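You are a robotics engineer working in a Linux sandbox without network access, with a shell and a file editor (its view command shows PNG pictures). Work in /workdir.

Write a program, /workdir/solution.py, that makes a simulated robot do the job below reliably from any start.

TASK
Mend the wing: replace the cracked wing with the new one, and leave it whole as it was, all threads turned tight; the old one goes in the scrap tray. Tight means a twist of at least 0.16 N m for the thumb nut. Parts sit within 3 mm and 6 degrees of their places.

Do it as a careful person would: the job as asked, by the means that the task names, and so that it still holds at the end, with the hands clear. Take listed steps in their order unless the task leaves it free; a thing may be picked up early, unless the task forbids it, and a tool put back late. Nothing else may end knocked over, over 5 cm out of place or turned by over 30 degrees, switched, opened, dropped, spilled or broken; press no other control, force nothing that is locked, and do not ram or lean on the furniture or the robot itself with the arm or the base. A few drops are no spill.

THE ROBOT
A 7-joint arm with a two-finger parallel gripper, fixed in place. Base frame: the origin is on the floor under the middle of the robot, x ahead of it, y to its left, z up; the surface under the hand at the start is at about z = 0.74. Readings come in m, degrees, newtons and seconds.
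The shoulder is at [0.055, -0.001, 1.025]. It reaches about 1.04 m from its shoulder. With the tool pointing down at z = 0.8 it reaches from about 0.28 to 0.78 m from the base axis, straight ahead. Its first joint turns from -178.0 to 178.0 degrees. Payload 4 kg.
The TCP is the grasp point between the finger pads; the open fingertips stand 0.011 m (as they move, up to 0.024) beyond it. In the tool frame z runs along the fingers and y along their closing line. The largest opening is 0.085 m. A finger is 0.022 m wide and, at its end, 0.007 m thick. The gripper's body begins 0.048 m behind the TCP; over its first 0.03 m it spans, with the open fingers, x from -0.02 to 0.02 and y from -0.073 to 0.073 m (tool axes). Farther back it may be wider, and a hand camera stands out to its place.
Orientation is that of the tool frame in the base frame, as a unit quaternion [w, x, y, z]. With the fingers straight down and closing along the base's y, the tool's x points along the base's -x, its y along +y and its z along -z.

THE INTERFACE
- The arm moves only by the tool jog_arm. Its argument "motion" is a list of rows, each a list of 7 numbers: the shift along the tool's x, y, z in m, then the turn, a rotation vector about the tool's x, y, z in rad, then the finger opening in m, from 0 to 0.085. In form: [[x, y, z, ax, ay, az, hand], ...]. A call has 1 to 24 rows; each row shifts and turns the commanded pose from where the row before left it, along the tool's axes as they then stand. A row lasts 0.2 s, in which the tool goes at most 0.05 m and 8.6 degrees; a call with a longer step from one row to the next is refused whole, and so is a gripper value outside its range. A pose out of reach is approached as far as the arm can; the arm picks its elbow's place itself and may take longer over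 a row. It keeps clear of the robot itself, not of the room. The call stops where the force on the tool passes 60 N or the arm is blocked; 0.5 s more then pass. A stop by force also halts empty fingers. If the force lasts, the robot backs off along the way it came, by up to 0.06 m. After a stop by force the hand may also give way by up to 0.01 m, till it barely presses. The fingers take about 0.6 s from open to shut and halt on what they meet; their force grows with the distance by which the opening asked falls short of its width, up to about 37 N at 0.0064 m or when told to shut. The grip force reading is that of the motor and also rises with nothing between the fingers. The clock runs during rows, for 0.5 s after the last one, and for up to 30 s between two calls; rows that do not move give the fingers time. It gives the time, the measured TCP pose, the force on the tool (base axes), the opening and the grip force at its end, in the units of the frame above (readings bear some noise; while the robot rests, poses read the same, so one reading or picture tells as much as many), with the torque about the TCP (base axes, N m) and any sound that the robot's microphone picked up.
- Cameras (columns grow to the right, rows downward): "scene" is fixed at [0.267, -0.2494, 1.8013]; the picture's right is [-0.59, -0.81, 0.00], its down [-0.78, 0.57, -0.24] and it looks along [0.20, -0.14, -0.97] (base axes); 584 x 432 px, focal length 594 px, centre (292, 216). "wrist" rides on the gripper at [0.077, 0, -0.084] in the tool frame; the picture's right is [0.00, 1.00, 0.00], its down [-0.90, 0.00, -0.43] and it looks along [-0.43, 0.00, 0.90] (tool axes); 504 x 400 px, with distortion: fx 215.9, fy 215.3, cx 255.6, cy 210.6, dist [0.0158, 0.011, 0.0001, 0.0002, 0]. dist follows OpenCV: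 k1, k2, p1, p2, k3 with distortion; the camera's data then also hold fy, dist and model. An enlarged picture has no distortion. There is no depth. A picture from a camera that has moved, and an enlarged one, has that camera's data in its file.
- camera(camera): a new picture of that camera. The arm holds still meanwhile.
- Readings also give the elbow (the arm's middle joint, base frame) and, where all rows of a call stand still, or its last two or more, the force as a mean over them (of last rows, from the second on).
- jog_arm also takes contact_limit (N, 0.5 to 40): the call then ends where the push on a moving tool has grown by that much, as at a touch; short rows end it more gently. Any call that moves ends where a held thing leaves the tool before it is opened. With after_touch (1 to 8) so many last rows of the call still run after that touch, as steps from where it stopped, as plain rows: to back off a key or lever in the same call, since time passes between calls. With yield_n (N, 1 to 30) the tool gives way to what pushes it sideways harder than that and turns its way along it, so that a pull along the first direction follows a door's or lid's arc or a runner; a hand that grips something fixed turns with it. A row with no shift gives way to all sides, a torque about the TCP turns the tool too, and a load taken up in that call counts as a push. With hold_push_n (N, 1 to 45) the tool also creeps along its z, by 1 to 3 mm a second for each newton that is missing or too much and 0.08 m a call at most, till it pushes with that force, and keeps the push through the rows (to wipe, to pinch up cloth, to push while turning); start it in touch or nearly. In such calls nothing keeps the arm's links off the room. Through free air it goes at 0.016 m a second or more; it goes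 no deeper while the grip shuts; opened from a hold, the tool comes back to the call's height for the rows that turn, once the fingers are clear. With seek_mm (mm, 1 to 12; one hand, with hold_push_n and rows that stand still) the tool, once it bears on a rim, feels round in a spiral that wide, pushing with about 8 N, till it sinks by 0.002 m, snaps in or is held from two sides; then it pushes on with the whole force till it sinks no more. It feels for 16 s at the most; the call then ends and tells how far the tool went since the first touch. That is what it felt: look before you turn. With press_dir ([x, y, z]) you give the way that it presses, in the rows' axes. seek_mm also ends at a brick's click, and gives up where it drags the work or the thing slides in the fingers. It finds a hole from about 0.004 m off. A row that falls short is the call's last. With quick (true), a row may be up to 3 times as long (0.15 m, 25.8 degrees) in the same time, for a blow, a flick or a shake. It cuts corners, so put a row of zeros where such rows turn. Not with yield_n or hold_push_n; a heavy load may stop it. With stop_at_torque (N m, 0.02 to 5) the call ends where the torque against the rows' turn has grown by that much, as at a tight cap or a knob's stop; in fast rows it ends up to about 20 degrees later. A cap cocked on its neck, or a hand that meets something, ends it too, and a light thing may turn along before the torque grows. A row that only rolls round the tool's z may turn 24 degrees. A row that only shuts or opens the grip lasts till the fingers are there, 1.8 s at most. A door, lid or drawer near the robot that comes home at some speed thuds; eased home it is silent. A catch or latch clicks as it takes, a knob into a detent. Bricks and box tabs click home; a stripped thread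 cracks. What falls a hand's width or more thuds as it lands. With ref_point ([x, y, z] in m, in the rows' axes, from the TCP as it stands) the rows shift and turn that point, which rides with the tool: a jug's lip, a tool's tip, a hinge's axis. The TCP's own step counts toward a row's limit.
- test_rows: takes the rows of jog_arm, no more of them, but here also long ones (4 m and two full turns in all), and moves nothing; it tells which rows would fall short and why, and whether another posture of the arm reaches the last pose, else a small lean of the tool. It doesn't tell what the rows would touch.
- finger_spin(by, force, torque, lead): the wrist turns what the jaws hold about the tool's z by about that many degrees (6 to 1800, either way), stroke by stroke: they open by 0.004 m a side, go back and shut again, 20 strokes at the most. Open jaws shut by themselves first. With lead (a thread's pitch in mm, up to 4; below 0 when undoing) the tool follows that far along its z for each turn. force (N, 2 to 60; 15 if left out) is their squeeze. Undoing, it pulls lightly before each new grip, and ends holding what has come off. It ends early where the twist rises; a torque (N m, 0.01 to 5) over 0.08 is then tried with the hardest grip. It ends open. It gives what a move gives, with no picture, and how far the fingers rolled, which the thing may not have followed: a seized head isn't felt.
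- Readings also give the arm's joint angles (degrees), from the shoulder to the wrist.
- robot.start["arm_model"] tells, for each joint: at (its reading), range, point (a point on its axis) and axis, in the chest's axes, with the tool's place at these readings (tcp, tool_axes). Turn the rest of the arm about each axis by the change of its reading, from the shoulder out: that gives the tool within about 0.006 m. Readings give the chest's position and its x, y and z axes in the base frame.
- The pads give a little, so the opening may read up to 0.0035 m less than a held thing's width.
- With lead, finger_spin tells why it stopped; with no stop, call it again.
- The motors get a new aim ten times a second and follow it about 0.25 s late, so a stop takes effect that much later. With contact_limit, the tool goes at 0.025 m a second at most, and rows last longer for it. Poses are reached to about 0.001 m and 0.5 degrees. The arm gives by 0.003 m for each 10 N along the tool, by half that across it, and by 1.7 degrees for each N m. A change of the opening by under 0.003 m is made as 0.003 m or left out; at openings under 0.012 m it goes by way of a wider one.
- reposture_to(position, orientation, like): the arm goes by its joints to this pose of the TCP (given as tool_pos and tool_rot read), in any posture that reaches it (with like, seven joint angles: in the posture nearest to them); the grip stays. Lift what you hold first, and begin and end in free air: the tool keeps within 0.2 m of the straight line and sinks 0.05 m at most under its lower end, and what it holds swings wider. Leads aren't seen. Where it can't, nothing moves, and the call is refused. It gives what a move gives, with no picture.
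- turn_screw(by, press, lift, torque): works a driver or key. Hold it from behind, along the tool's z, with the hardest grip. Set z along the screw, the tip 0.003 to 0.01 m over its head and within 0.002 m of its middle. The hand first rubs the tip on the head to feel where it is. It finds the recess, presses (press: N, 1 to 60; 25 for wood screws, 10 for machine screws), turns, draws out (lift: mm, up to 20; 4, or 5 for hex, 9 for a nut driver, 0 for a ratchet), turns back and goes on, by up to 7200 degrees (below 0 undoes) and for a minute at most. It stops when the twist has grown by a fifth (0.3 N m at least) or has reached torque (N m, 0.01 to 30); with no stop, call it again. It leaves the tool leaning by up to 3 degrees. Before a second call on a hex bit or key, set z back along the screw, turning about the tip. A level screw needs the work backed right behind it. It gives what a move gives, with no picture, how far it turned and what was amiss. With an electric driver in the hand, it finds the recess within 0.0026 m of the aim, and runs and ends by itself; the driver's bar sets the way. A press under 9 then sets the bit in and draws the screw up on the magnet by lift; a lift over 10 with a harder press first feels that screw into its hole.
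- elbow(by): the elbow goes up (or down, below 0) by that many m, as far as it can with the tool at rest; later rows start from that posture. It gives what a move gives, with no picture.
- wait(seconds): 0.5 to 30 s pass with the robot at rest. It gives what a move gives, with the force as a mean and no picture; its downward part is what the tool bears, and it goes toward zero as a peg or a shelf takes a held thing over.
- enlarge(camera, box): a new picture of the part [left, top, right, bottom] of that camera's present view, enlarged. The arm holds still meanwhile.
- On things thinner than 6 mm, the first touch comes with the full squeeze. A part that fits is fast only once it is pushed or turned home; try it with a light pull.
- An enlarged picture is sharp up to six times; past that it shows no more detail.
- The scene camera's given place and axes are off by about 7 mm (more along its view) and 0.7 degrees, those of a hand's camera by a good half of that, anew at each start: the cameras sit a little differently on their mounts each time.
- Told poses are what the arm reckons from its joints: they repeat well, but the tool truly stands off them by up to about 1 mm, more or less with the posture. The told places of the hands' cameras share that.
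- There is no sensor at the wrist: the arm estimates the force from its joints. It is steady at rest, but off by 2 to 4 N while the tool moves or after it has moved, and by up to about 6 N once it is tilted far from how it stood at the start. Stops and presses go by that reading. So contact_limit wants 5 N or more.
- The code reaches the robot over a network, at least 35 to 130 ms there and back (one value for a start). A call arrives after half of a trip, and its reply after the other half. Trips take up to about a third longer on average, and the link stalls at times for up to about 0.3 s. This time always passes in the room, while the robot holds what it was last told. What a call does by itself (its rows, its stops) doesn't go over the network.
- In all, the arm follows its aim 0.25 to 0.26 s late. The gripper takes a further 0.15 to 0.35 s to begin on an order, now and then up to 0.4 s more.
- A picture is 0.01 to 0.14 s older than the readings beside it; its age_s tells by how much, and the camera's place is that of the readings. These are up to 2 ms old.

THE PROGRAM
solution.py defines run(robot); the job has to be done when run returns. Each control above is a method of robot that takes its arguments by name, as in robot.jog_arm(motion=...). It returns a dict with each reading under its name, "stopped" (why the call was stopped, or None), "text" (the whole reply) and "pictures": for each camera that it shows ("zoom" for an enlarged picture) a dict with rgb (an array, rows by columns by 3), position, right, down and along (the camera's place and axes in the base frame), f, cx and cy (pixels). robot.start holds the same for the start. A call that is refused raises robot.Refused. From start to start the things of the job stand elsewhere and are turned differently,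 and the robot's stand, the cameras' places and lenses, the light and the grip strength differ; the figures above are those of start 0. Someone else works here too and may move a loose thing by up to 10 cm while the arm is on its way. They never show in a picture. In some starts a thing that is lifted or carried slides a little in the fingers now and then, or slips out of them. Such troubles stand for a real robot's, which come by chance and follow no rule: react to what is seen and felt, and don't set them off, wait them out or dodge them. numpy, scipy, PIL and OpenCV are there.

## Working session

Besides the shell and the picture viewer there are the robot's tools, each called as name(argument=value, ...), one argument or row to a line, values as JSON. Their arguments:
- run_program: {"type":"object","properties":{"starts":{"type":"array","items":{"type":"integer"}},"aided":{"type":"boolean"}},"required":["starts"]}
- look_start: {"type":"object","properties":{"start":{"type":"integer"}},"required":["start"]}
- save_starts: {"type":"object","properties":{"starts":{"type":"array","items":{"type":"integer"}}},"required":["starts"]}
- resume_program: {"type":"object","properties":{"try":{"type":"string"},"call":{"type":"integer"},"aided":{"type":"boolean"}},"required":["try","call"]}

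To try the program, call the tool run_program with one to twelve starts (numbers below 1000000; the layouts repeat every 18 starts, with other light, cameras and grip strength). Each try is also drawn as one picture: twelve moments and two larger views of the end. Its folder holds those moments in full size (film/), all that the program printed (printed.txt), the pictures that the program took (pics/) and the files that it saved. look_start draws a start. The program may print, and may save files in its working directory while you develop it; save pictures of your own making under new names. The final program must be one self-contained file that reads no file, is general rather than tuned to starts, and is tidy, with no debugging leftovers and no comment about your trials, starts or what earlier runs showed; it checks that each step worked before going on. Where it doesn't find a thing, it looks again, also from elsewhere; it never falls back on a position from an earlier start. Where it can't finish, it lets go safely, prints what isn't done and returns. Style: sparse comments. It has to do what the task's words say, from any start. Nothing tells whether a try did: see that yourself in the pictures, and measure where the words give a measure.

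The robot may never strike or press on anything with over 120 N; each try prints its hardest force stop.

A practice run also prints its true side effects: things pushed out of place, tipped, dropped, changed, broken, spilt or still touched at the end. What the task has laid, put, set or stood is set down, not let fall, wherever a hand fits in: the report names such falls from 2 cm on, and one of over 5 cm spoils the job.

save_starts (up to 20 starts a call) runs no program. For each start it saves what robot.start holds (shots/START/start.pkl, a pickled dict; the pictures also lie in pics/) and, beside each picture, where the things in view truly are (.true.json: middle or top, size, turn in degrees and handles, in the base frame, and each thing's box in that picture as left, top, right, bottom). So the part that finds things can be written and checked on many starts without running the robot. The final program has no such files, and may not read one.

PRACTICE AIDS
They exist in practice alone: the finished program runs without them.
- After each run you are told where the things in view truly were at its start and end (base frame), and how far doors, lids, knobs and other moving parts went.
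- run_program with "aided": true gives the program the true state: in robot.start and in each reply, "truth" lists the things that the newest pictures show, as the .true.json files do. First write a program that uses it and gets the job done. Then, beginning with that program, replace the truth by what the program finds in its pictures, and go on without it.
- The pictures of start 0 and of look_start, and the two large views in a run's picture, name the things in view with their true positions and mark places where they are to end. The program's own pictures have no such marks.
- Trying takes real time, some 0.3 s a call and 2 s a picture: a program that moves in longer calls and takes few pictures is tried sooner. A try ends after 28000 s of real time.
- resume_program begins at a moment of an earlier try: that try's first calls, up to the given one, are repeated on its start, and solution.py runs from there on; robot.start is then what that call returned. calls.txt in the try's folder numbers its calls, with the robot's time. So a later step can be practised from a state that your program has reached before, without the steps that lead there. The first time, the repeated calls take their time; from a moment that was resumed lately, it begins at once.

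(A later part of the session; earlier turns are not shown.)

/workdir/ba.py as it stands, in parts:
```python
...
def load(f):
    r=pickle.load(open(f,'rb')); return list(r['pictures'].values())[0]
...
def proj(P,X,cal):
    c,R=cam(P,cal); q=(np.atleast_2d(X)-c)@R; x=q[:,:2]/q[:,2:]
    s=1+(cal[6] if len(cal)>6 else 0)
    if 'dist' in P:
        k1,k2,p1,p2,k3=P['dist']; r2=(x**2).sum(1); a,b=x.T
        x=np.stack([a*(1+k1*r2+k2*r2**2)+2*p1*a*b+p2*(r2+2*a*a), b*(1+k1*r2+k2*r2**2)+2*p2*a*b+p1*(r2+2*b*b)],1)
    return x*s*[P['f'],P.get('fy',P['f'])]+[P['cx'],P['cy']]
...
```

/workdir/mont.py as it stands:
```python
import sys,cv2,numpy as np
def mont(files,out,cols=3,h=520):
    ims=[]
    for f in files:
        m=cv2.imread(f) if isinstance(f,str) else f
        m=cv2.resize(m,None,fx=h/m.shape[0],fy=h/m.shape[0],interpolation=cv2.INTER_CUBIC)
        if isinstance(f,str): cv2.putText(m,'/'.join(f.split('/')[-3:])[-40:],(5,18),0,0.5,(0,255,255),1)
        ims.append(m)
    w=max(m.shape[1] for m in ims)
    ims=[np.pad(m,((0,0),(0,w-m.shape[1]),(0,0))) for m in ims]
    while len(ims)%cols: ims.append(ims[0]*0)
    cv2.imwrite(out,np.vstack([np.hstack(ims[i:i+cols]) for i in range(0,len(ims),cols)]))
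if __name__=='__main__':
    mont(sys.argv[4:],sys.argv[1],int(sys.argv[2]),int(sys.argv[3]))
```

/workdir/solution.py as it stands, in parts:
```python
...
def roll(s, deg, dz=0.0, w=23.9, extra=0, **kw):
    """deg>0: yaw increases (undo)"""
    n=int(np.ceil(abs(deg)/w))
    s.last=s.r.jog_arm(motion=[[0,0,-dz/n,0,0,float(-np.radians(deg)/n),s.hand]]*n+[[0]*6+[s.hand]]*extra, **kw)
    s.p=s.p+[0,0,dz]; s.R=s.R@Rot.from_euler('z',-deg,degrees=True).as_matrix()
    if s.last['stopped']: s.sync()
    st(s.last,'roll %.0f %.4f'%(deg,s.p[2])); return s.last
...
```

```bash
cd /workdir && python3 -c "
import json
for s in range(18):
    t=json.load(open(f'shots/{s}/pics/000_scene.true.json'))['things']
    print(s,[(x['name'][:5],(x.get('centre') or x.get('top') or [0,0])[:2],round(x.get('yaw',0))) for x in t if x['name'] not in ('thumb nut','wing clamp')])
"
cat > /tmp/m.py <<'E'
import sys; sys.path.insert(0,'/workdir')
from ba import *
cal=np.load('/workdir/cal1.npy')
A=load('/workdir/runs/002_start1/w5z.pkl');B=load('/workdir/runs/002_start1/w6z.pkl')
# name: (init s,c,z), obs list (pic, sign, uv)
pts={'hole':([.032,0,.002],[(A,1,(616,536)),(A,-1,(944,540)),(B,None,(797,747))]),
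'front':([.108,-.038,.002],[(A,1,(187,322)),(A,-1,(1385,340))]),
'crease':([.108,.018,.002],[(A,1,(245,621)),(A,-1,(1308,637))]),
'lipfoot':([.108,.036,.015],[(A,1,(235,728)),(A,-1,(1315,748))]),
'liptop':([.108,.038,.03],[(A,1,(203,778)),(A,-1,(1348,795))]),
'finfront':([.07,-.03,.01],[(A,1,(372,352)),(A,-1,(1200,368)),(B,None,(1037,574))]),
'finknee':([.07,0,.03],[(A,1,(372,605)),(A,-1,(1192,610)),(B,None,(785,649))]),
'finrear':([.07,.036,.03],[(A,1,(388,768)),(A,-1,(1166,780)),(B,None,(540,671))]),
'endfront':([.11,-.04,.015],[(A,1,(143,320)),(A,-1,(1428,343)),(B,None,(1115,398))]),
'endknee':([.11,0,.038],[(A,1,(133,655)),(A,-1,(1430,670)),(B,None,(762,506))]),
'endrear':([.11,.044,.038],[(A,1,(177,826)),(A,-1,(1375,841)),(B,None,(463,503))]),
}
names=list(pts)
for sa in (1,-1):
 for sb in (1,-1):
  def res(x):
    a=x[2]; u=np.array([np.cos(a),np.sin(a),0]); w=np.array([-u[1],u[0],0]); o=np.array([x[0],x[1],.74]); r=[]
    for i,n in enumerate(names):
        s,c,z=x[3+3*i:6+3*i]
        for P,sg,uv in pts[n][1]:
            sg=sb if sg is None else sg*sa
            r+=list(proj(P,o+sg*s*u+c*w+[0,0,z],cal)[0]-(np.array(uv)+.5)/3+.5)
    r.append(x[4]*1e5)
    return r
  s=least_squares(res,np.r_[.653,.319,np.radians(160),np.concatenate([pts[n][0] for n in names])],x_scale=.001)
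  print(sa,sb,s.fun.std())
  if s.fun.std()<1.5:
    print(s.x[:2],np.degrees(s.x[2]))
    for i,n in enumerate(names): print(n,(s.x[3+3*i:6+3*i]*1000).round(1))
E
python3 /tmp/m.py
```

```text
0 [('new w', [0.668, -0.238], 111), ('crack', [0.513, -0.372], -135), ('scrap', [0.229, -0.52], -152), ('scrap', [0.229, -0.52], -152), ('polis', [0.145, -0.76], -131)]
1 [('new w', [0.653, 0.319], 160), ('crack', [0.676, 0.05], -90), ('scrap', [0.715, -0.188], -86)]
2 [('new w', [0.514, -0.134], 28), ('crack', [0.584, -0.372], -135), ('scrap', [0.315, -0.497], -117), ('scrap', [0.315, -0.497], -117)]
3 [('new w', [0.512, 0.32], 116), ('crack', [0.576, 0.05], -90), ('scrap', [0.436, -0.182], -109)]
4 [('new w', [0.512, -0.494], 96), ('crack', [0.3, -0.576], -180), ('scrap', [0.003, -0.487], 179)]
5 [('new w', [0.642, -0.185], -129), ('crack', [0.443, -0.443], -135), ('scrap', [0.218, -0.654], -151)]
6 [('new w', [0.648, -0.194], -46), ('crack', [0.549, -0.407], -135), ('scrap', [0.318, -0.569], -151), ('scrap', [0.318, -0.569], -151)]
7 [('new w', [0.726, -0.231], -44), ('crack', [0.549, -0.407], -135), ('scrap', [0.262, -0.538], -109)]
8 [('new w', [0.504, -0.165], -180), ('crack', [0.549, -0.407], -135), ('scrap', [0.278, -0.58], -134), ('wing ', [0.609, -0.619], -126)]
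9 [('new w', [0.613, -0.053], 94), ('crack', [0.549, -0.337], -135), ('scrap', [0.323, -0.484], -120), ('wing ', [0.684, -0.484], -130), ('scrap', [0.323, -0.484], -120)]
10 [('new w', [0.67, -0.184], 65), ('crack', [0.513, -0.372], -135), ('scrap', [0.301, -0.584], -122), ('scrap', [0.301, -0.584], -122), ('polis', [0.145, -0.76], -131)]
11 [('new w', [0.47, 0.357], -42), ('crack', [0.676, 0.15], -90), ('scrap', [0.647, -0.125], -103)]
12 [('new w', [0.513, 0.423], 171), ('crack', [0.576, 0.2], -90), ('scrap', [0.53, -0.061], -109), ('scrap', [0.53, -0.061], -109)]
13 [('new w', [0.481, -0.219], -78), ('crack', [0.513, -0.513], -135), ('scrap', [0.22, -0.635], -124)]
14 [('new w', [0.392, 0.292], -46), ('crack', [0.576, 0.1], -90), ('scrap', [0.489, -0.185], -80)]
15 [('new w', [0.63, -0.148], 171), ('crack', [0.478, -0.407], -135), ('scrap', [0.248, -0.592], -153)]
16 [('new w', [0.528, -0.169], 21), ('crack', [0.619, -0.407], -135), ('scrap', [0.34, -0.533], -133), ('scrap', [0.34, -0.533], -133)]
17 [('new w', [0.26, 0.485], 34), ('crack', [0.549, 0.407], -45), ('scrap', [0.653, 0.11], -19), ('scrap', [0.653, 0.11], -19)]
1 1 0.4316789846838499
[0.65238227 0.31926766] 159.5711920260773
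hole [32.  -0.   2.2]
front [101.3 -42.2  12.7]
crease [108.1  20.    2.2]
lipfoot [108.9  39.   13.3]
liptop [109.5  41.2  26.7]
finfront [ 73.3 -35.9   6.4]
finknee [73.5  4.1 23.6]
finrear [73.4 37.7 27.8]
endfront [109.1 -42.   12. ]
endknee [109.2   7.7  37.7]
endrear [109.5  43.5  37.8]
1 -1 29.892649041696014
-1 1 29.912446817220122
-1 -1 0.4316789864668329
[0.65238227 0.31926766] 159.57119199715726
hole [-32.   -0.    2.2]
front [-101.3  -42.2   12.7]
crease [-108.1   20.     2.2]
lipfoot [-108.9   39.    13.3]
liptop [-109.5   41.2   26.7]
finfront [-73.3 -35.9   6.4]
finknee [-73.5   4.1  23.6]
finrear [-73.4  37.7  27.8]
endfront [-109.1  -42.    12. ]
endknee [-109.2    7.7   37.7]
endrear [-109.5   43.5   37.8]
```

```bash
cd /workdir && python3 -c "
import json,pickle,numpy as np
for s in range(18):
    r=pickle.load(open(f'shots/{s}/start.pkl','rb')); m=r['arm_model']
    if s==0: print(m); print(r.keys()); print(r['text'])
    t={x['name']:x for x in json.load(open(f'shots/{s}/pics/000_scene.true.json'))['things'] if 'centre' in x}
    J=m['joints']; C=np.array(r['chest position']); A=np.array(r['chest axes'])
    P=[C+np.array(j['point'])@A for j in J]
    sh=P[1]; o=[]
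    for n in ('cracked wing','new wing'):
        w=t[n]; a=np.radians(w['yaw']+90); l=np.array(w['centre'][:2])+.038*np.array([np.cos(a),np.sin(a)]); o.append(np.linalg.norm(l-P[0][:2]).round(3))
    print(s,P[0].round(3),sh.round(3),o,np.linalg.norm(np.array(t['scrap tray']['centre'][:2])-P[0][:2]).round(3), t['new wing']['centre'][2])
"
```

```text
{'at': [-77.25, 18.55, 0.82, 82.37, -0.26, 78.96, -101.94], 'range': [[-175.0, 175.0], [-126.0, 126.0], [-175.0, 175.0], [2.0, 145.0], [-175.0, 175.0], [-117.0, 117.0], [-175.0, 175.0]], 'point': [[0.06, 0.0, -0.1284], [0.0548, -0.0012, 0.0], [0.0633, -0.0679, 0.1995], [0.0843, -0.1318, 0.3989], [0.1328, -0.3307, 0.3594], [0.1545, -0.4324, 0.3394], [0.1548, -0.4328, 0.1719]], 'axis': [[0.0, 0.0, 1.0], [0.9753, 0.2208, 0.0], [-0.0702, 0.3102, -0.9481], [0.9782, 0.2075, -0.0046], [-0.2029, 0.9607, 0.1893], [0.9784, 0.2067, -0.0001], [-0.0004, 0.0022, 1.0]], 'slides': [False, False, False, False, False, False, False], 'tcp': [0.1548, -0.4331, 0.0299], 'tool_axes': [[-1.0, 0.0003, -0.0004], [0.0003, 1.0, -0.0022], [0.0004, -0.0022, -1.0]]}
dict_keys(['stopped', 'text', 'clock', 'tool_pos', 'tool_rot', 'contact_force', 'moment', 'width', 'grasp_force', 'joint angles', 'elbow', 'chest position', 'chest axes', 'pictures', 'arm_model'])
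clock: 0.0
tool_pos: [0.1546, -0.4331, 1.0549]
tool_rot: [0.0, 0.0, 1.0, -0.001]
contact_force: [0.0, 0.0, 0.0]
moment: [0.0, 0.0, 0.0]
width: 0.0852
grasp_force: 0.1
joint angles: [-77.2, 18.5, 0.8, 82.4, -0.3, 79.0, -101.9]
elbow: [0.0841, -0.132, 1.424]
chest position: [-0.0, -0.0003, 1.025]
chest axes: [[1.0, -0.0002, 0.0], [0.0002, 1.0, 0.0], [0.0, 0.0, 1.0]]Traceback (most recent call last):
  File "<string>", line 7, in <module>
    J=m['joints']; C=np.array(r['chest position']); A=np.array(r['chest axes'])
      ~^^^^^^^^^^
KeyError: 'joints'
```

```bash
cd /workdir && python3 -c "
import json,pickle,numpy as np
for s in range(18):
    r=pickle.load(open(f'shots/{s}/start.pkl','rb')); m=r['arm_model']
    t={x['name']:x for x in json.load(open(f'shots/{s}/pics/000_scene.true.json'))['things'] if 'centre' in x}
    C=np.array(r['chest position']); A=np.array(r['chest axes'])
    P=C+np.array(m['point'])@A
    sh=P[1]; o=[]
    for n in ('cracked wing','new wing'):
        w=t[n]; a=np.radians(w['yaw']+90); l=np.array(w['centre'][:2])+.038*np.array([np.cos(a),np.sin(a)]); o.append(float(np.linalg.norm(l-P[0][:2]).round(3)))
    print(s,C,P[0].round(3),sh.round(3),o,np.linalg.norm(np.array(t['scrap tray']['centre'][:2])-P[0][:2]).round(3), t['new wing']['centre'][2], np.linalg.norm(P[3]-P[1]).round(4),np.linalg.norm(P[5]-P[3]).round(4),np.linalg.norm(np.array(m['tcp'])-m['point'][5]).round(4), r['joint angles'])
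"
```

```text
0 [-0.000e+00 -3.000e-04  1.025e+00] [ 0.06  -0.     0.897] [ 0.055 -0.002  1.025] [0.624, 0.625] 0.546 0.759 0.4208 0.3144 0.3095 [-77.2, 18.5, 0.8, 82.4, -0.3, 79.0, -101.9]Traceback (most recent call last):
  File "<string>", line 11, in <module>
    print(s,C,P[0].round(3),sh.round(3),o,np.linalg.norm(np.array(t['scrap tray']['centre'][:2])-P[0][:2]).round(3), t['new wing']['centre'][2], np.linalg.norm(P[3]-P[1]).round(4),np.linalg.norm(P[5]-P[3]).round(4),np.linalg.norm(np.array(m['tcp'])-m['point'][5]).round(4), r['joint angles'])
                                                                  ~^^^^^^^^^^^^^^
KeyError: 'scrap tray'
```

```bash
cd /workdir && python3 -c "
import json,pickle,numpy as np
np.set_printoptions(suppress=True)
for s in range(18):
    r=pickle.load(open(f'shots/{s}/start.pkl','rb')); m=r['arm_model']
    t={x['name']:x for x in json.load(open(f'shots/{s}/pics/000_scene.true.json'))['things'] if 'centre' in x}
    C=np.array(r['chest position']); A=np.array(r['chest axes'])
    P=C+np.array(m['point'])@A
    sh=P[1]; o=[]
    for n in ('cracked wing','new wing'):
        w=t[n]; a=np.radians(w['yaw']+90); l=np.array(w['centre'][:2])+.038*np.array([np.cos(a),np.sin(a)]); o.append(float(np.linalg.norm(l-P[0][:2]).round(3)))
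    print(s,C,P[0].round(3),sh.round(3),o, np.linalg.norm(P[3]-P[1]).round(4),np.linalg.norm(P[5]-P[3]).round(4),np.linalg.norm(np.array(m['tcp'])-m['point'][5]).round(4), r['joint angles'])
"
```

```text
0 [-0.     -0.0003  1.025 ] [ 0.06  -0.     0.897] [ 0.055 -0.002  1.025] [0.624, 0.625] 0.4208 0.3144 0.3095 [-77.2, 18.5, 0.8, 82.4, -0.3, 79.0, -101.9]
1 [0.0001 0.     1.0248] [0.06  0.    0.896] [ 0.063 -0.005  1.025] [0.656, 0.645] 0.4208 0.3144 0.3095 [28.7, 12.5, -14.0, 82.5, 3.0, 85.4, 137.4]
2 [ 0.     -0.      1.0249] [0.06  0.    0.896] [ 0.06  -0.005  1.025] [0.68, 0.448] 0.4208 0.3144 0.3095 [-4.1, 14.3, 36.5, 85.3, -8.5, 83.2, -139.3]
3 [-0.0001 -0.      1.0248] [0.06  0.    0.896] [ 0.064 -0.004  1.025] [0.556, 0.516] 0.4208 0.3144 0.3095 [45.9, 14.9, -4.9, 82.4, 1.3, 82.7, 129.2]
4 [0.     0.     1.0248] [0.06  0.    0.896] [ 0.056 -0.004  1.025] [0.659, 0.648] 0.4208 0.3145 0.3095 [-40.7, 12.9, 4.7, 87.0, -1.1, 80.1, -134.5]
5 [0.0001 0.0002 1.0248] [0.06  0.    0.896] [ 0.055 -0.002  1.025] [0.624, 0.646] 0.4208 0.3144 0.3095 [-62.6, 4.3, 1.9, 88.7, -0.2, 87.0, -115.6]
6 [0.0001 0.0001 1.0248] [0.06  0.    0.896] [0.055 0.    1.025] [0.674, 0.638] 0.4207 0.3144 0.3095 [-88.7, 15.6, 0.8, 81.5, -0.2, 82.9, -90.5]
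7 [-0.     0.     1.025] [0.06  0.    0.897] [ 0.062 -0.005  1.025] [0.674, 0.722] 0.4208 0.3144 0.3095 [16.3, 9.6, 39.7, 93.1, -6.2, 79.6, -155.9]
8 [-0.0001 -0.      1.0248] [ 0.06  -0.     0.896] [ 0.058 -0.005  1.025] [0.674, 0.488] 0.4208 0.3144 0.3095 [-16.2, 22.6, 29.3, 78.6, -11.0, 81.5, -134.8]
9 [-0.0001 -0.0001  1.0249] [ 0.06  -0.     0.896] [ 0.058 -0.005  1.025] [0.631, 0.518] 0.4207 0.3144 0.3095 [-15.5, 26.5, 28.8, 73.1, -12.5, 83.5, -136.8]
10 [ 0.     -0.0001  1.0247] [ 0.06  -0.     0.896] [ 0.055 -0.001  1.025] [0.624, 0.6] 0.4207 0.3144 0.3095 [-84.0, 19.9, 0.7, 83.0, -0.3, 77.1, -95.2]
11 [ 0.0002 -0.      1.0248] [0.06  0.    0.896] [ 0.065 -0.003  1.025] [0.671, 0.581] 0.4208 0.3145 0.3095 [57.2, 3.8, -1.3, 89.3, 0.1, 86.8, 121.5]
12 [-0.0001  0.0001  1.0249] [0.06  0.    0.896] [ 0.057 -0.004  1.025] [0.589, 0.59] 0.4208 0.3144 0.3095 [-35.2, 23.3, -63.6, 87.0, 20.9, 82.7, 150.9]
13 [0.0001 0.0001 1.0249] [0.06  0.    0.896] [ 0.058 -0.005  1.025] [0.722, 0.504] 0.4208 0.3144 0.3095 [-23.1, 13.7, 24.2, 76.3, -5.6, 91.1, -133.4]
14 [-0.      0.      1.0247] [0.06  0.    0.896] [ 0.06  -0.005  1.025] [0.563, 0.48] 0.4208 0.3144 0.3095 [-3.8, 14.7, -35.9, 77.6, 8.7, 90.4, 148.9]
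15 [-0.0001  0.      1.0248] [0.06  0.    0.896] [ 0.062 -0.005  1.025] [0.621, 0.594] 0.4208 0.3144 0.3095 [18.6, 12.7, 37.0, 84.0, -7.6, 85.8, -161.7]
16 [0.0001 0.0001 1.0248] [0.06  0.    0.896] [ 0.055 -0.001  1.025] [0.729, 0.474] 0.4207 0.3144 0.3095 [-73.3, 18.7, 0.2, 86.3, -0.1, 74.9, -106.4]
17 [-0.0001  0.0001  1.025 ] [0.06  0.    0.897] [ 0.064 -0.003  1.025] [0.674, 0.546] 0.4209 0.3144 0.3095 [50.1, 32.1, 94.8, 81.9, -32.4, 99.3, -140.2]
```

```bash
cd /workdir && cat > /tmp/o.py <<'E'
import sys; sys.path.insert(0,'/workdir')
from ba import *
from mont import mont
import json
ims=[]
for s in range(18):
    r=pickle.load(open(f'/workdir/shots/{s}/start.pkl','rb')); P=r['pictures']['scene']
    t={x['name']:x for x in json.load(open(f'/workdir/shots/{s}/pics/000_scene.true.json'))['things'] if 'centre' in x}
    w=t['cracked wing']; a=np.radians(w['yaw']); u=np.array([np.cos(a),np.sin(a),0]); v=np.array([-u[1],u[0],0])
    S,C=np.meshgrid(np.arange(-.5,.5,.0025),np.arange(.25,-.42,-.0025))
    X=np.r_[w['centre'][:2],.74]+S.reshape(-1,1)*u+C.reshape(-1,1)*v
    uv=proj(P,X,np.zeros(6)).reshape(*S.shape,2).astype('f4')
    im=cv2.remap(P['rgb'][:,:,::-1].copy(),uv[...,0],uv[...,1],1)
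    for c in (-.2,.1): im[int((.25-c)/.0025),::4]=(0,255,0)
    cv2.putText(im,str(s),(5,18),0,0.6,(0,255,255),2)
    ims.append(im)
mont(ims,'/workdir/v/a.png',4,ims[0].shape[0])
E
python3 /tmp/o.py
```

```text
(no output)
```

View /workdir/v/a.png

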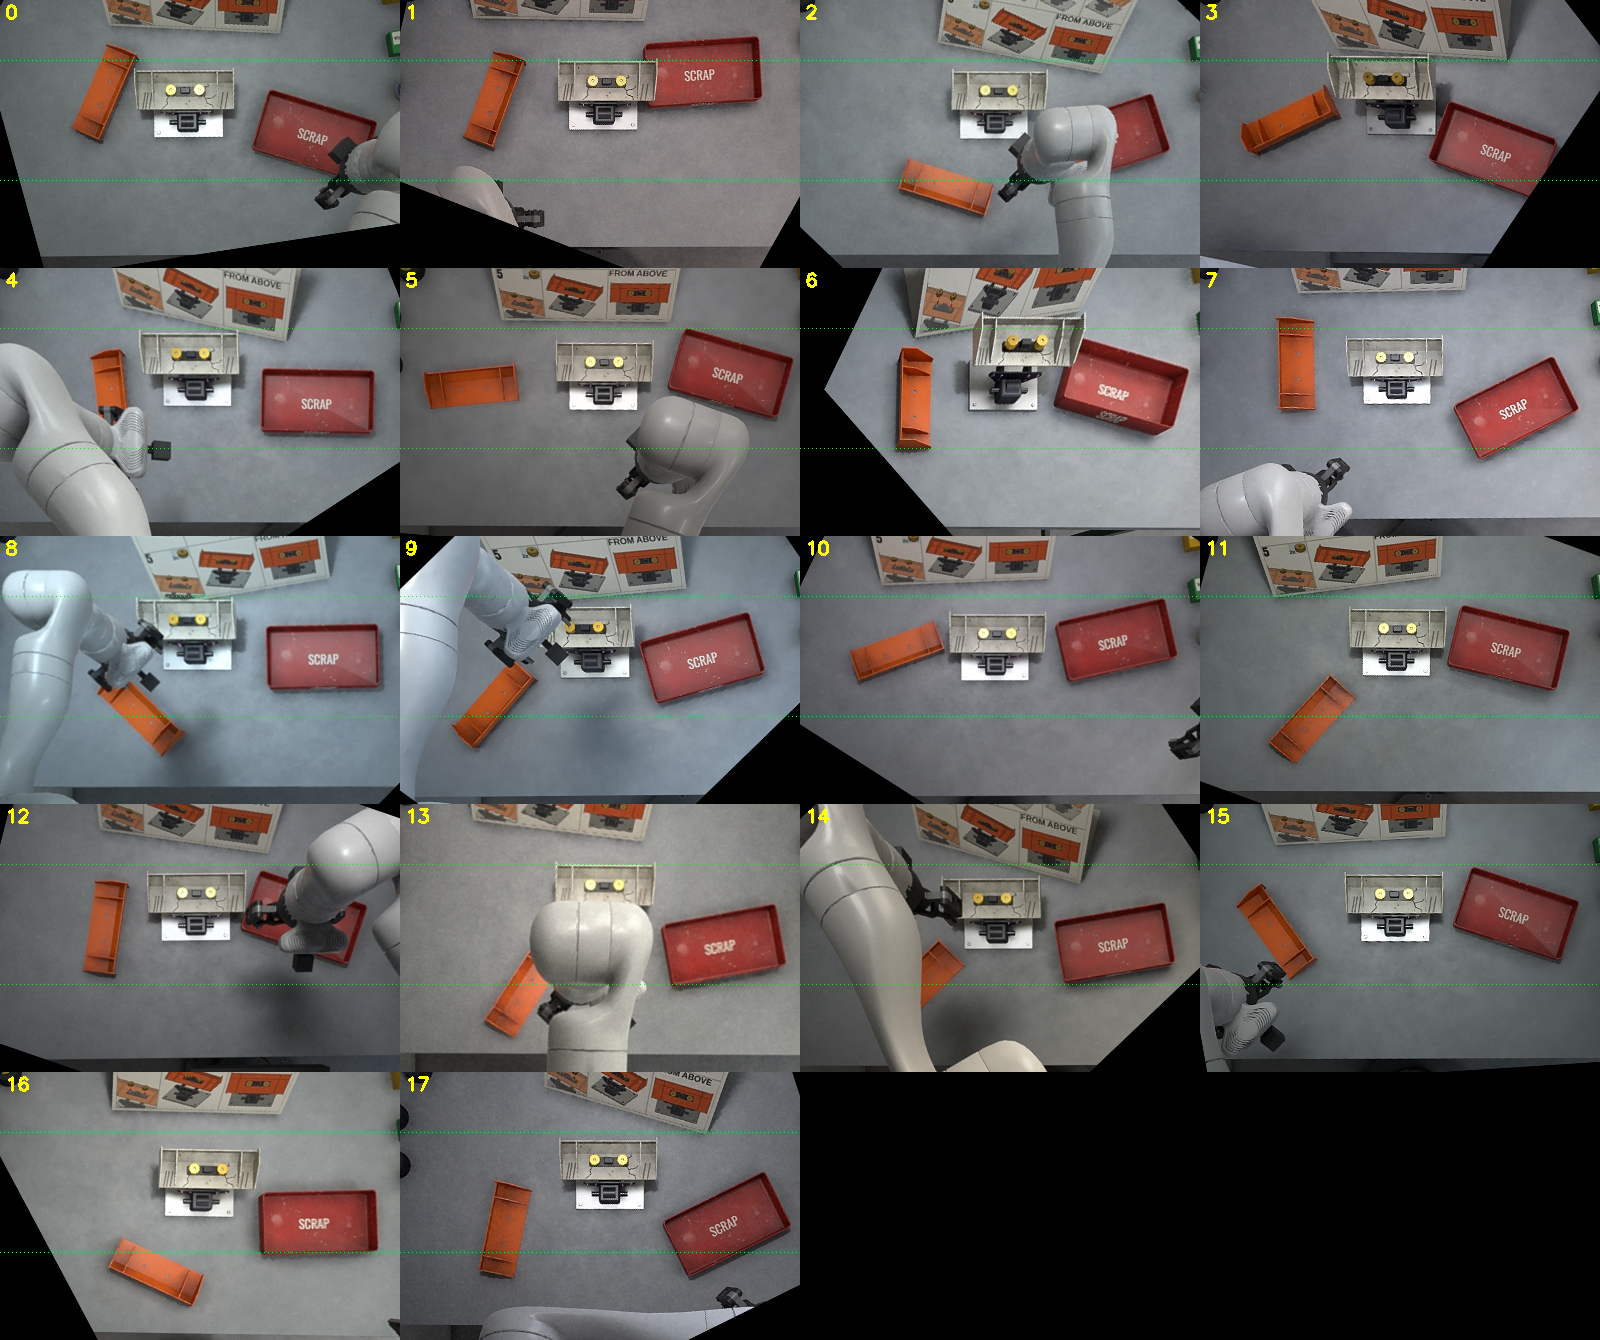

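```bash
mkdir -p /workdir/src && cd /workdir && cat > src/a_arm.py <<'E'
import cv2
import numpy as np
from scipy import ndimage as ndi
from scipy.optimize import least_squares
from scipy.spatial.transform import Rotation as Rot

UP = np.array([0.0, 0.0, 1.0])
TIPS = 0.0238           # fingertips beyond the TCP at small openings


class Trouble(Exception):
    pass


def wrap(deg):
    return (deg + 180.0) % 360.0 - 180.0


def heading(deg):
    return np.array([np.cos(np.radians(deg)), np.sin(np.radians(deg)), 0.0])


def bearing(v):
    return np.degrees(np.arctan2(v[1], v[0]))


def flat(v):
    return float(np.hypot(v[0], v[1]))


def at_height(p, z):
    return np.array([p[0], p[1], z])


def turn(rotvec):
    return Rot.from_rotvec(rotvec).as_matrix()


def rotvec(R):
    return Rot.from_matrix(R).as_rotvec()


def about_z(deg):
    return turn(np.radians(deg) * UP)


def pointing_down(yaw):
    return about_z(yaw) @ np.diag([1.0, -1.0, -1.0])


def yaw_and_lean(R):
    axis = np.cross(-UP, R[:, 2])
    size = np.linalg.norm(axis)
    lean = axis / max(size, 1e-9) * np.arctan2(size, -R[2, 2])
    return bearing((turn(-lean) @ R)[:, 0]), lean


class Arm:
    """Absolute moves on top of the relative rows; p and R are the commanded pose."""

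    def __init__(self, robot):
        self.robot = robot
        self.reading = start = robot.start
        model = start["arm_model"]
        joints = np.array(model["point"])
        self.shoulder = start["chest position"] + at_height(joints[0], joints[1][2]) @ np.array(start["chest axes"])
        self.reach = np.linalg.norm(joints[3] - joints[1]) + np.linalg.norm(joints[5] - joints[3]) - 0.007
        self.hand_length = np.linalg.norm(model["tcp"] - joints[5])
        self.hand = min(0.085, start["width"])
        self.p, self.R = self.pos, self.rot

    @property
    def pos(self):
        return np.array(self.reading["tool_pos"])

    @property
    def rot(self):
        return Rot.from_quat(np.roll(self.reading["tool_rot"], -1)).as_matrix()

    @property
    def width(self):
        return self.reading["width"]

    def wrist_angle(self, p, yaw):
        return wrap(yaw - bearing(p - self.shoulder))

    def reaching(self, p, R):
        """R, leant outward just as far as it takes to reach p."""
        axis = np.cross(heading(bearing(p - self.shoulder)), UP)
        for lean in np.radians(np.arange(0, 40, 0.1)):
            leant = turn(lean * axis) @ R
            if np.linalg.norm(p - self.hand_length * leant[:, 2] - self.shoulder) < self.reach:
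                return leant
        raise Trouble("a place is out of reach")

    def jog(self, rows, **options):
        rows = [[float(x) for x in row] for row in rows]
        for i in range(0, len(rows), 24):
            self.reading = self.robot.jog_arm(motion=rows[i:i + 24], **options)
            for row in rows[i:i + 24]:
                self.p, self.R = self.p + self.R @ row[:3], self.R @ turn(row[3:6])
            self.hand = row[6]
            if self.reading["stopped"]:
                self.p, self.R = self.pos, self.rot
                return False
        return True

    def move(self, p, R=None, hand=None, step=0.035, rest=0, **options):
        """Straight move that keeps the last joint off its end stop. False if it was stopped."""
        R = self.reaching(p, self.R if R is None else R)
        hand = self.hand if hand is None else hand
        (yaw0, lean0), (yaw1, lean1) = yaw_and_lean(self.R), yaw_and_lean(R)
        swing = (self.wrist_angle(p, yaw1) - self.wrist_angle(self.p, yaw0)
                 + wrap(bearing(p - self.shoulder) - bearing(self.p - self.shoulder)))
        angle = abs(swing) + np.degrees(np.linalg.norm(lean1 - lean0))
        count = int(max(np.linalg.norm(p - self.p) / step, angle / 8.3)) + 1
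        rows, here = [], self.R
        for part in np.arange(1, count + 1) / count:
            then = turn(lean0 + part * (lean1 - lean0)) @ pointing_down(yaw0 + part * swing)
            rows.append([*((p - self.p) / count @ here), *rotvec(here.T @ then), hand])
            here = then
        return self.jog(rows + [[0] * 6 + [hand]] * rest, **options)

    def rise(self, dz, **options):
        return self.move(self.p + dz * UP, **options)

    def settle(self, p, R, tolerance=0.0005, tries=6):
        """Small corrections are ignored by the arm, so each goes by way of a hop."""
        R = self.reaching(p, R)
        for _ in range(tries):
            off, twist = self.pos - self.p, rotvec(self.R.T @ self.rot)
            self.p = self.p + np.where(abs(off) > 0.001, off, 0.35 * off)
            self.R = self.R @ turn(np.where(abs(twist) > 0.008, twist, 0.5 * twist))
            error = p - self.pos
            if flat(error) < tolerance and abs(error[2]) < 0.0009 and np.linalg.norm(rotvec(R.T @ self.rot)) < 0.009:
                return
            self.jog([[*((p + 0.002 * UP - self.p) @ self.R), *rotvec(self.R.T @ R), self.hand],
                      [*(-0.002 * UP @ R), 0, 0, 0, self.hand], [0] * 6 + [self.hand]])

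    def fingers(self, opening):
        self.jog([[0] * 6 + [opening]] * 2)

    def rolls(self, deg, dz, hand):
        """Rows that turn the tool by deg about the vertical while it rises by dz."""
        count = int(abs(deg) / 23.9) + 1
        return [[0, 0, -dz / count, 0, 0, -np.radians(deg) / count, hand]] * count
E
cat > src/x_dbg.py <<'E'

import pickle, time
class Spy:
    def __init__(s, robot):
        s.r=robot; s.start=dict(robot.start); s.Refused=robot.Refused; s.n=0; s.truth={}; s.tag=''; s.last=robot.start
        s.log=open('log.txt','w')
        if 'arm_model' not in s.start:
            s.start['arm_model']={'point': [[0.06, 0.0, -0.1284], [0.0548, -0.0012, 0.0], [0.0633, -0.0679, 0.1995], [0.0843, -0.1318, 0.3989], [0.1328, -0.3307, 0.3594], [0.1545, -0.4324, 0.3394], [0.1548, -0.4328, 0.1719]],'tcp': [0.1548, -0.4331, 0.0299]}
        s.note(robot.start)
    def note(s,r):
        s.things=r.get('truth',[])
    def get(s,name): return [t for t in s.things if t['name']==name and 'centre' in t]
    def tr(s):
        return ' '.join('%s%s y%s t%s'%(t['name'][:5],t['centre'],t['yaw'],t['tilt']) for t in s.things if t['name'] in('thumb nut','wing clamp','new wing','cracked wing') or 'spacer' in t['name'])
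    def jog_arm(s,**k):
        r=s.last=s.r.jog_arm(**k); s.note(r)
        R=Rot.from_quat(np.roll(r['tool_rot'],-1)).as_matrix(); y,l=yaw_and_lean(R)
        ex={a:v for a,v in r.items() if not a.startswith('stopped') and a not in ('clock','tool_pos','tool_rot','contact_force','mean force','moment','width','grasp_force','stopped','text','truth','pictures','elbow','joint angles','chest position','chest axes',"joints allow a turn about the tool's z of")}
        print(s.tag,r['clock'],r['tool_pos'],'y%.1f l%.1f'%(y,np.degrees(np.linalg.norm(l))),'F',r['contact_force'],'Mz',r['moment'][2],'w',r['width'],r['grasp_force'],(r['stopped'] or '')[:150],ex or '','|',s.tr(),file=s.log,flush=True)
        return r
    def keep(s,r,kind):
        s.note(r); s.n+=1
        P=dict(list(r['pictures'].values())[0]); P['reading']={k:v for k,v in s.last.items() if k not in('pictures','truth','text')}; P['truth']=s.things
        name='p%03d_%s_%s'%(s.n,s.tag,kind); pickle.dump(P,open(name+'.pkl','wb')); print('   PIC',name,file=s.log)
        return r
    def camera(s,**k): return s.keep(s.r.camera(**k),k['camera'][0])
    def enlarge(s,**k): return s.keep(s.r.enlarge(**k),'z')
    def __getattr__(s,a): return getattr(s.r,a)
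E
cat > src/x_aided.py <<'E'

def run(robot):
    S=Spy(robot); a=Arm(S)
    def pic(tag,X=None,half=0.05,full=True):
        S.tag=tag
        if full: S.camera(camera='wrist')
        if X is not None:
            q=(X-a.pos)@a.rot-[0.077,0,-0.0849]; d=q@[-0.43,0,0.903]
            u=255.6+215.9*q[1]/d; v=210.6+215.3*(q@[-0.903,0,-0.43])/d; h=min(199,max(33,216*half/d)); w=h*1.26
            u=np.clip(u,w,504-w); v=np.clip(v,h,400-h)
            S.enlarge(camera='wrist',box=[int(u-w),int(v-h),int(u+w),int(v+h)])
    def travel(p,R,z=0.90,hand=None):
        if a.p[2]<z-0.005: a.move(at_height(a.p,z))
        a.move(at_height(p,max(z,p[2])),R,hand,rest=2 if p[2]>=z else 0)
        if p[2]<z: a.move(p,R,rest=2)
    def view(X,yaw,h,lean=0,back=0.077,z=0.9):
        R=pointing_down(yaw)@turn([0,np.radians(lean),0])
        travel(X-R@[back,0,h],R,z)
    def near(name,X):
        t=min(S.get(name),key=lambda t:np.linalg.norm(np.array(t['centre'])-X)); return np.array(t['centre']),t
    S.camera(camera='scene')
    w=S.get('cracked wing')[0]; yaw=w['yaw']; u=heading(yaw); v=heading(yaw+90); O=at_height(w['centre']-0.001*v,0.74)
    NW=np.array(S.get('new wing')[0]['centre'])
    R=pointing_down(yaw+90)@turn([0,np.radians(20),0])
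    a.move(O-0.27*v+0.36*UP,R,0.031,rest=2); pic('survey')
    TR=[t for t in S.things if t['name']=='scrap tray'][0]; TRp=np.array(TR.get('centre') or TR['top'])
    Y=min((yaw,yaw+180),key=lambda y:abs(a.wrist_angle(O,y)))
    N=O+0.09*UP
    view(N,Y,0.12,z=0.95); pic('mount',N,0.11)
    for y,h,l,b in ((Y,0.06,0,0.077),(Y,0.06,-20,0.06),(Y,0.06,20,0.06),(Y+180,0.06,0,0.077),(Y+180,0.06,20,0.06),(Y+180,0.12,0,0.05)):
        view(N,y,h,l,b,z=0.88); pic('cal',N,0.05,False)
    view(N,Y,0.06); pic('mount')
    studs=[near('thumb nut',N+s*0.032*u)[0] for s in (1,-1)]
    O=at_height((studs[0]+studs[1])/2,0.74); N=O+0.09*UP
    park=[O+s*u+c*v for s,c in ((0.05,-0.16),(0.10,-0.21),(0.07,-0.27))]
    for i,st in enumerate(studs):
        S.tag='undo%d'%i
        z=0.8445; R0=pointing_down(Y-45)
        travel(at_height(st,z+0.02),R0,hand=0.031); a.move(at_height(st,z),R0,step=0.01,rest=1)
        for k in range(27):
            a.settle(at_height(st,z),R0,0.0008)
            dz=0.00025*(k<24)
            a.jog([[0]*6+[0.012]]+a.rolls(90,dz,0.012)+[[0]*6+[0.031]]+a.rolls(-90,0,0.031)); z+=dz
        R1=pointing_down(Y-15)
        a.move(at_height(st,z),R1); a.settle(at_height(st,z),R1); a.fingers(0.012)
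        pic('nutheld',a.pos-0.014*UP,0.02,False)
        a.rise(0.012,step=0.003,contact_limit=8); a.rise(0.03,rest=2)
        pic('nutheld',a.pos-0.014*UP,0.02)
        travel(park[i]+0.04*UP,R1); pic('nutheld',a.pos-0.014*UP,0.02,False)
        a.rise(-0.016,step=0.002,contact_limit=6); a.fingers(0.04); a.rise(0.04); print('park',S.tr())
    R=pointing_down(Y)
    view(N,Y,0.06); pic('nonuts',N,0.05)
    K=near('wing clamp',N)[0]
    travel(at_height(K,0.865),R,hand=0.028); a.move(at_height(K,0.8425),R,step=0.01,rest=1); a.settle(at_height(K,0.8425),R); a.fingers(0.0)
    pic('clampheld',a.pos-0.025*UP,0.04); a.rise(0.022,step=0.003,contact_limit=8); a.rise(0.03,rest=2); pic('clampheld',a.pos-0.025*UP,0.04)
    travel(park[2]+0.042*UP,R); pic('clampheld',a.pos-0.025*UP,0.04); a.rise(-0.016,step=0.002,contact_limit=6); a.fingers(0.03); a.rise(0.04); print('park',S.tr())
    view(at_height(TRp,0.76),Y,0.2,back=0.05); pic('tray',at_height(TRp,0.76),0.17)
    TR=[t for t in S.things if t['name']=='scrap tray'][0]; TRp=np.array(TR.get('centre') or TR['top'])
    view(N,Y,0.1); pic('noclamp',N,0.1)
    def grip_wing(name,X,side):
        c,t=near(name,X); vv=heading(t['yaw']+90); o=c-0.001*vv-0.019*UP
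        g=o+0.039*vv+(0.0175+TIPS)*UP
        y=min((t['yaw'],t['yaw']+180),key=lambda y:abs(a.wrist_angle(g,y)))
        Rg=pointing_down(y)
        travel(g+0.025*UP,Rg,hand=0.016); a.move(g,Rg,step=0.005,rest=1,contact_limit=8); a.settle(g,Rg); pic('pregrip',o,0.06); a.fingers(0.0); a.fingers(0.0)
        pic('wingheld',o,0.06)
        return o
    def held(name):
        c,t=near(name,a.pos); 
        return c,t
    o=grip_wing('cracked wing',N,0); a.rise(0.026,step=0.003,contact_limit=10); a.rise(0.012,rest=2); pic('oldheld',o+0.038*UP,0.06); print('lift',S.tr())
    ty=min((TR['yaw'],TR['yaw']+180),key=lambda y:abs(wrap(y-yaw)))
    g=at_height(TRp,0.744+0.0175+TIPS)+0.038*heading(ty+90); Rt=pointing_down(Y+ty-yaw)
    travel(g+0.012*UP,Rt,z=0.888); pic('oldheld'); a.rise(-0.018,step=0.002,contact_limit=6); a.fingers(0.016); a.rise(0.05); print('tray',S.tr())
    view(N,Y,0.06); pic('bare',N,0.05); print('bare',S.tr())
    view(N,Y,0.06,20,0.06); pic('bare',N,0.05,False)
    view(NW,Y,0.2,back=0.05); pic('new',NW,0.15)
    c,t=near('new wing',NW); y=min((t['yaw'],t['yaw']+180),key=lambda y:abs(a.wrist_angle(c,y)))
    view(c,y,0.09); pic('new',c,0.12); pic('new',c-0.017*UP,0.05,False)
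    o=grip_wing('new wing',c,0); a.rise(0.02,step=0.005,rest=2); pic('newheld',o+0.02*UP,0.06); print('lift',S.tr())
    c,t=held('new wing'); y=yaw_and_lean(a.rot)[0]+wrap(yaw-t['yaw'])
    a.move(at_height(a.p,0.89)); travel(at_height(O-0.1*v,0.89),pointing_down(y),z=0.89)
    g=O+0.039*v+(0.07+0.0175+TIPS+0.026)*UP
    travel(g,pointing_down(y),z=0.885); pic('newheld',N,0.06)
    for k in range(2):
        c,t=held('new wing'); y=yaw_and_lean(a.rot)[0]+wrap(yaw-t['yaw']); tl=np.linalg.norm(yaw_and_lean(a.rot)[1])
        a.settle(a.pos+at_height(O+(0.001-0.019*tl)*v-c,0),pointing_down(y),0.0004)
    pic('newheld',N,0.06,False)
    a.rise(-0.032,step=0.002,contact_limit=6); pic('newdown',N,0.06,False); a.fingers(0.016); a.rise(0.04); print('placed',S.tr())
    view(N,Y,0.06); pic('newon',N,0.05)
    view(park[2]+0.004*UP,Y,0.07); pic('clamp',park[2],0.06)
    c,t=near('wing clamp',park[2]); y=min((t['yaw'],t['yaw']+180),key=lambda y:abs(wrap(y-Y))); Rg=pointing_down(y); g=at_height(c,0.7705)
    a.move(g+0.025*UP,Rg,0.028); a.move(g,Rg,step=0.01,rest=1); a.settle(g,Rg); a.fingers(0.0); pic('clampheld',a.pos-0.025*UP,0.04)
    travel(at_height(O,0.8425+0.021),R); pic('clampheld',a.pos-0.025*UP,0.04)
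    c,t=held('wing clamp'); a.settle(a.pos+at_height(O-c,0),R,0.0004); a.rise(-0.026,step=0.002,contact_limit=6); pic('clampdown',a.pos-0.025*UP,0.04,False); a.fingers(0.028); a.rise(0.04); print('clamp',S.tr())
    view(N,Y,0.06); pic('clampon',N,0.05)
    for i,st in enumerate(studs):
        view(park[i]+0.014*UP,Y-15,0.05); pic('nut',park[i]+0.014*UP,0.025)
        c,t=near('thumb nut',park[i]); g=at_height(c,0.7675); R1=pointing_down(Y-15)
        a.move(g+0.02*UP,R1,0.036); a.move(g,R1,step=0.01,rest=1); a.settle(g,R1); a.fingers(0.012); pic('nutheld',a.pos-0.014*UP,0.02,False)
        R0=pointing_down(Y+45)
        travel(at_height(st,0.860),R0); pic('nutheld',a.pos-0.014*UP,0.02)
        c,t=held('thumb nut'); a.settle(a.pos+at_height(st-c,0),R0,0.0004); a.rise(-0.014,step=0.002,contact_limit=6)
        S.tag='do%d'%i
        z=a.pos[2]; print('seat',z,S.tr())
        a.jog(a.rolls(-90,-0.001,0.012)+[[0]*6+[0.031]]+a.rolls(90,0,0.031)); z=0.850
        for k in range(28):
            a.settle(at_height(st,z),R0,0.0008)
            dz=-0.00025*(k<23)
            a.jog([[0]*6+[0.012]]+a.rolls(-90,dz-0.001*(k<3),0.012)+[[0]*6+[0.031]]+a.rolls(90,0.001*(k<3),0.031)); z+=dz
            if k%4==0 or k>21: pic('do%d'%i,a.pos-0.014*UP,0.02,False)
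        a.rise(0.04); print('done',S.tr())
    view(N,Y,0.06); pic('end',N,0.05); a.rise(0.05)
E
cat src/a_arm.py src/x_dbg.py src/x_aided.py > solution.py
```

```text
(no output)
```

run_program(
  starts=[16,7,2,6],
  aided=true,
)

```text
start 16: the program crashed; ended at 5 s after 3 calls; force stops 0; side effects: none; picture: runs/014_start16/film.png
truly, at the start (base frame, m): new wing middle [0.528, -0.169, 0.759], turned 21.0 degrees; wing clamp middle [0.619, -0.407, 0.82], turned -135.0 degrees; thumb nut middle [0.641, -0.384, 0.823], turned -135.0 degrees; thumb nut middle [0.596, -0.429, 0.823], turned -135.0 degrees; cracked wing middle [0.619, -0.407, 0.829], turned -135.0 degrees; scrap top [0.34, -0.533, 0.744], turned -133.0 degrees; scrap tray middle [0.34, -0.533, 0.758], turned -133.0 degrees
truly, at the end (base frame, m): new wing middle [0.528, -0.169, 0.759], turned 21.0 degrees; wing clamp middle [0.619, -0.407, 0.82], turned -135.0 degrees; thumb nut middle [0.641, -0.384, 0.823], turned -135.0 degrees; thumb nut middle [0.596, -0.429, 0.823], turned -135.0 degrees; cracked wing middle [0.619, -0.407, 0.829], turned -135.0 degrees; scrap top [0.34, -0.533, 0.744], turned -133.0 degrees
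Traceback (most recent call last):
  File "solution.py", line 200, in run
    TR=[t for t in S.things if t['name']=='scrap tray'][0]; TRp=np.array(TR.get('centre') or TR['top'])
       ~~~~~~~~~~~~~~~~~~~~~~~~~~~~~~~~~~~~~~~~~~~~~~~~^^^
IndexError: list index out of range

start 7: the program crashed; ended at 5 s after 3 calls; force stops 0; side effects: none; picture: runs/014_start7/film.png
truly, at the start (base frame, m): new wing middle [0.726, -0.231, 0.759], turned -44.0 degrees; wing clamp middle [0.548, -0.407, 0.82], turned -135.0 degrees; thumb nut middle [0.571, -0.384, 0.823], turned -135.0 degrees; thumb nut middle [0.525, -0.429, 0.823], turned -135.0 degrees; cracked wing middle [0.549, -0.407, 0.829], turned -135.0 degrees; scrap top [0.262, -0.538, 0.744], turned -109.0 degrees
truly, at the end (base frame, m): new wing middle [0.726, -0.231, 0.759], turned -44.0 degrees; wing clamp middle [0.548, -0.407, 0.82], turned -135.0 degrees; thumb nut middle [0.571, -0.384, 0.823], turned -135.0 degrees; thumb nut middle [0.525, -0.429, 0.823], turned -135.0 degrees; cracked wing middle [0.549, -0.407, 0.829], turned -135.0 degrees; scrap top [0.262, -0.538, 0.744], turned -109.0 degrees
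Traceback (most recent call last):
  File "solution.py", line 200, in run
    TR=[t for t in S.things if t['name']=='scrap tray'][0]; TRp=np.array(TR.get('centre') or TR['top'])
       ~~~~~~~~~~~~~~~~~~~~~~~~~~~~~~~~~~~~~~~~~~~~~~~~^^^
IndexError: list index out of range

start 2: the program crashed; ended at 5 s after 3 calls; force stops 0; side effects: none; picture: runs/014_start2/film.png
truly, at the start (base frame, m): new wing middle [0.514, -0.134, 0.759], turned 28.0 degrees; wing clamp middle [0.583, -0.371, 0.82], turned -135.0 degrees; thumb nut middle [0.606, -0.349, 0.823], turned -135.0 degrees; thumb nut middle [0.561, -0.394, 0.823], turned -135.0 degrees; cracked wing middle [0.584, -0.372, 0.829], turned -135.0 degrees; scrap top [0.315, -0.497, 0.744], turned -117.0 degrees; scrap tray middle [0.315, -0.497, 0.758], turned -117.0 degrees
truly, at the end (base frame, m): new wing middle [0.514, -0.134, 0.759], turned 28.0 degrees; wing clamp middle [0.583, -0.371, 0.82], turned -135.0 degrees; thumb nut middle [0.606, -0.349, 0.823], turned -135.0 degrees; thumb nut middle [0.561, -0.394, 0.823], turned -135.0 degrees; cracked wing middle [0.584, -0.372, 0.829], turned -135.0 degrees; scrap top [0.315, -0.497, 0.744], turned -117.0 degrees
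Traceback (most recent call last):
  File "solution.py", line 200, in run
    TR=[t for t in S.things if t['name']=='scrap tray'][0]; TRp=np.array(TR.get('centre') or TR['top'])
       ~~~~~~~~~~~~~~~~~~~~~~~~~~~~~~~~~~~~~~~~~~~~~~~~^^^
IndexError: list index out of range

start 6: the program crashed; ended at 5 s after 3 calls; force stops 0; side effects: none; picture: runs/014_start6/film.png
truly, at the start (base frame, m): new wing middle [0.648, -0.194, 0.759], turned -46.0 degrees; wing clamp middle [0.548, -0.407, 0.82], turned -135.0 degrees; thumb nut middle [0.571, -0.384, 0.823], turned -135.0 degrees; thumb nut middle [0.525, -0.429, 0.823], turned -135.0 degrees; cracked wing middle [0.549, -0.407, 0.829], turned -135.0 degrees; scrap top [0.318, -0.569, 0.744], turned -151.0 degrees; scrap tray middle [0.318, -0.569, 0.758], turned -151.0 degrees
truly, at the end (base frame, m): new wing middle [0.648, -0.194, 0.759], turned -46.0 degrees; wing clamp middle [0.548, -0.407, 0.82], turned -135.0 degrees; thumb nut middle [0.571, -0.384, 0.823], turned -135.0 degrees; thumb nut middle [0.525, -0.429, 0.823], turned -135.0 degrees; cracked wing middle [0.549, -0.407, 0.829], turned -135.0 degrees; scrap top [0.318, -0.569, 0.744], turned -151.0 degrees
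Traceback (most recent call last):
  File "solution.py", line 200, in run
    TR=[t for t in S.things if t['name']=='scrap tray'][0]; TRp=np.array(TR.get('centre') or TR['top'])
       ~~~~~~~~~~~~~~~~~~~~~~~~~~~~~~~~~~~~~~~~~~~~~~~~^^^
IndexError: list index out of range
```

```bash
cd /workdir && sed -i "s/t\['name'\]=='scrap tray'/t['name'].startswith('scrap')/g" src/x_aided.py && cat src/a_arm.py src/x_dbg.py src/x_aided.py > solution.py; ls runs/014_start16 runs/014_start16/pics; python3 mont.py v/a.png 2 400 runs/014_start*/pics/*3_wrist.png
```

```text
runs/014_start16:
calls.txt
film
film.png
log.txt
p001__s.pkl
p002_survey_w.pkl
pics
printed.txt
solution.py

runs/014_start16/pics:
000_scene.json
000_scene.png
000_wrist.json
000_wrist.png
001_scene.json
001_scene.png
003_wrist.json
003_wrist.png
```

View /workdir/v/a.png

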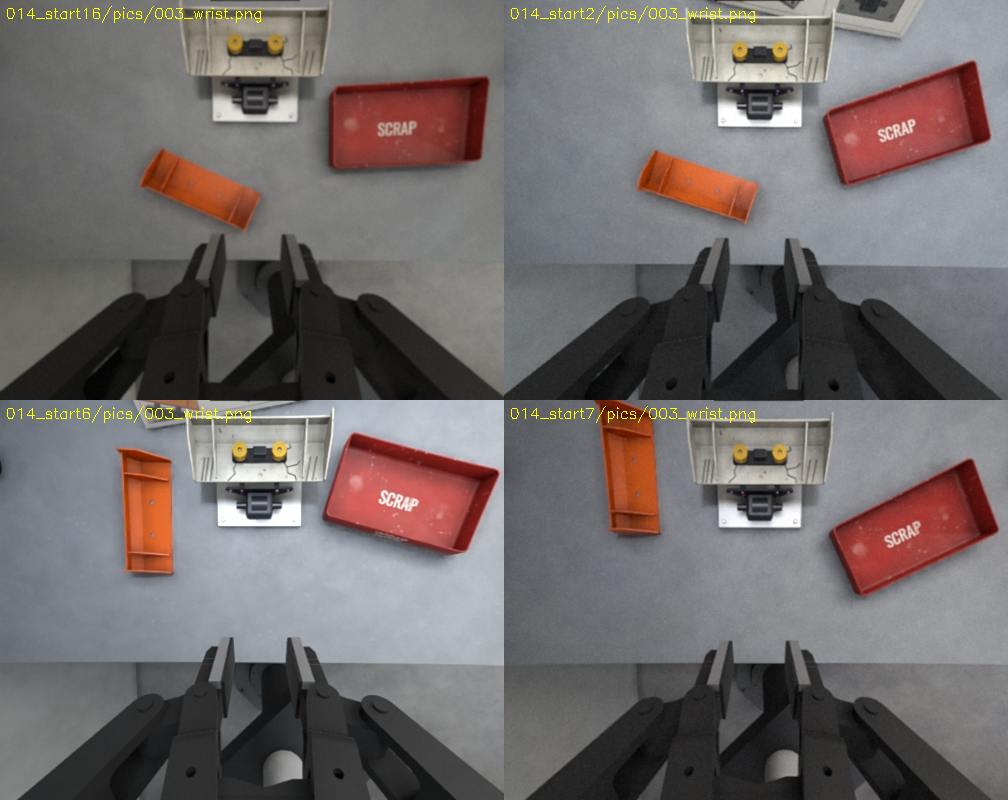

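```bash
cd /workdir && sed -i "s/turn(\[0,np.radians(20),0\])/turn([0,np.radians(32),0])/; s/O-0.27\*v+0.36\*UP/O-0.22*v+0.38*UP/" src/x_aided.py && cat src/a_arm.py src/x_dbg.py src/x_aided.py > solution.py
```

```text
(no output)
```

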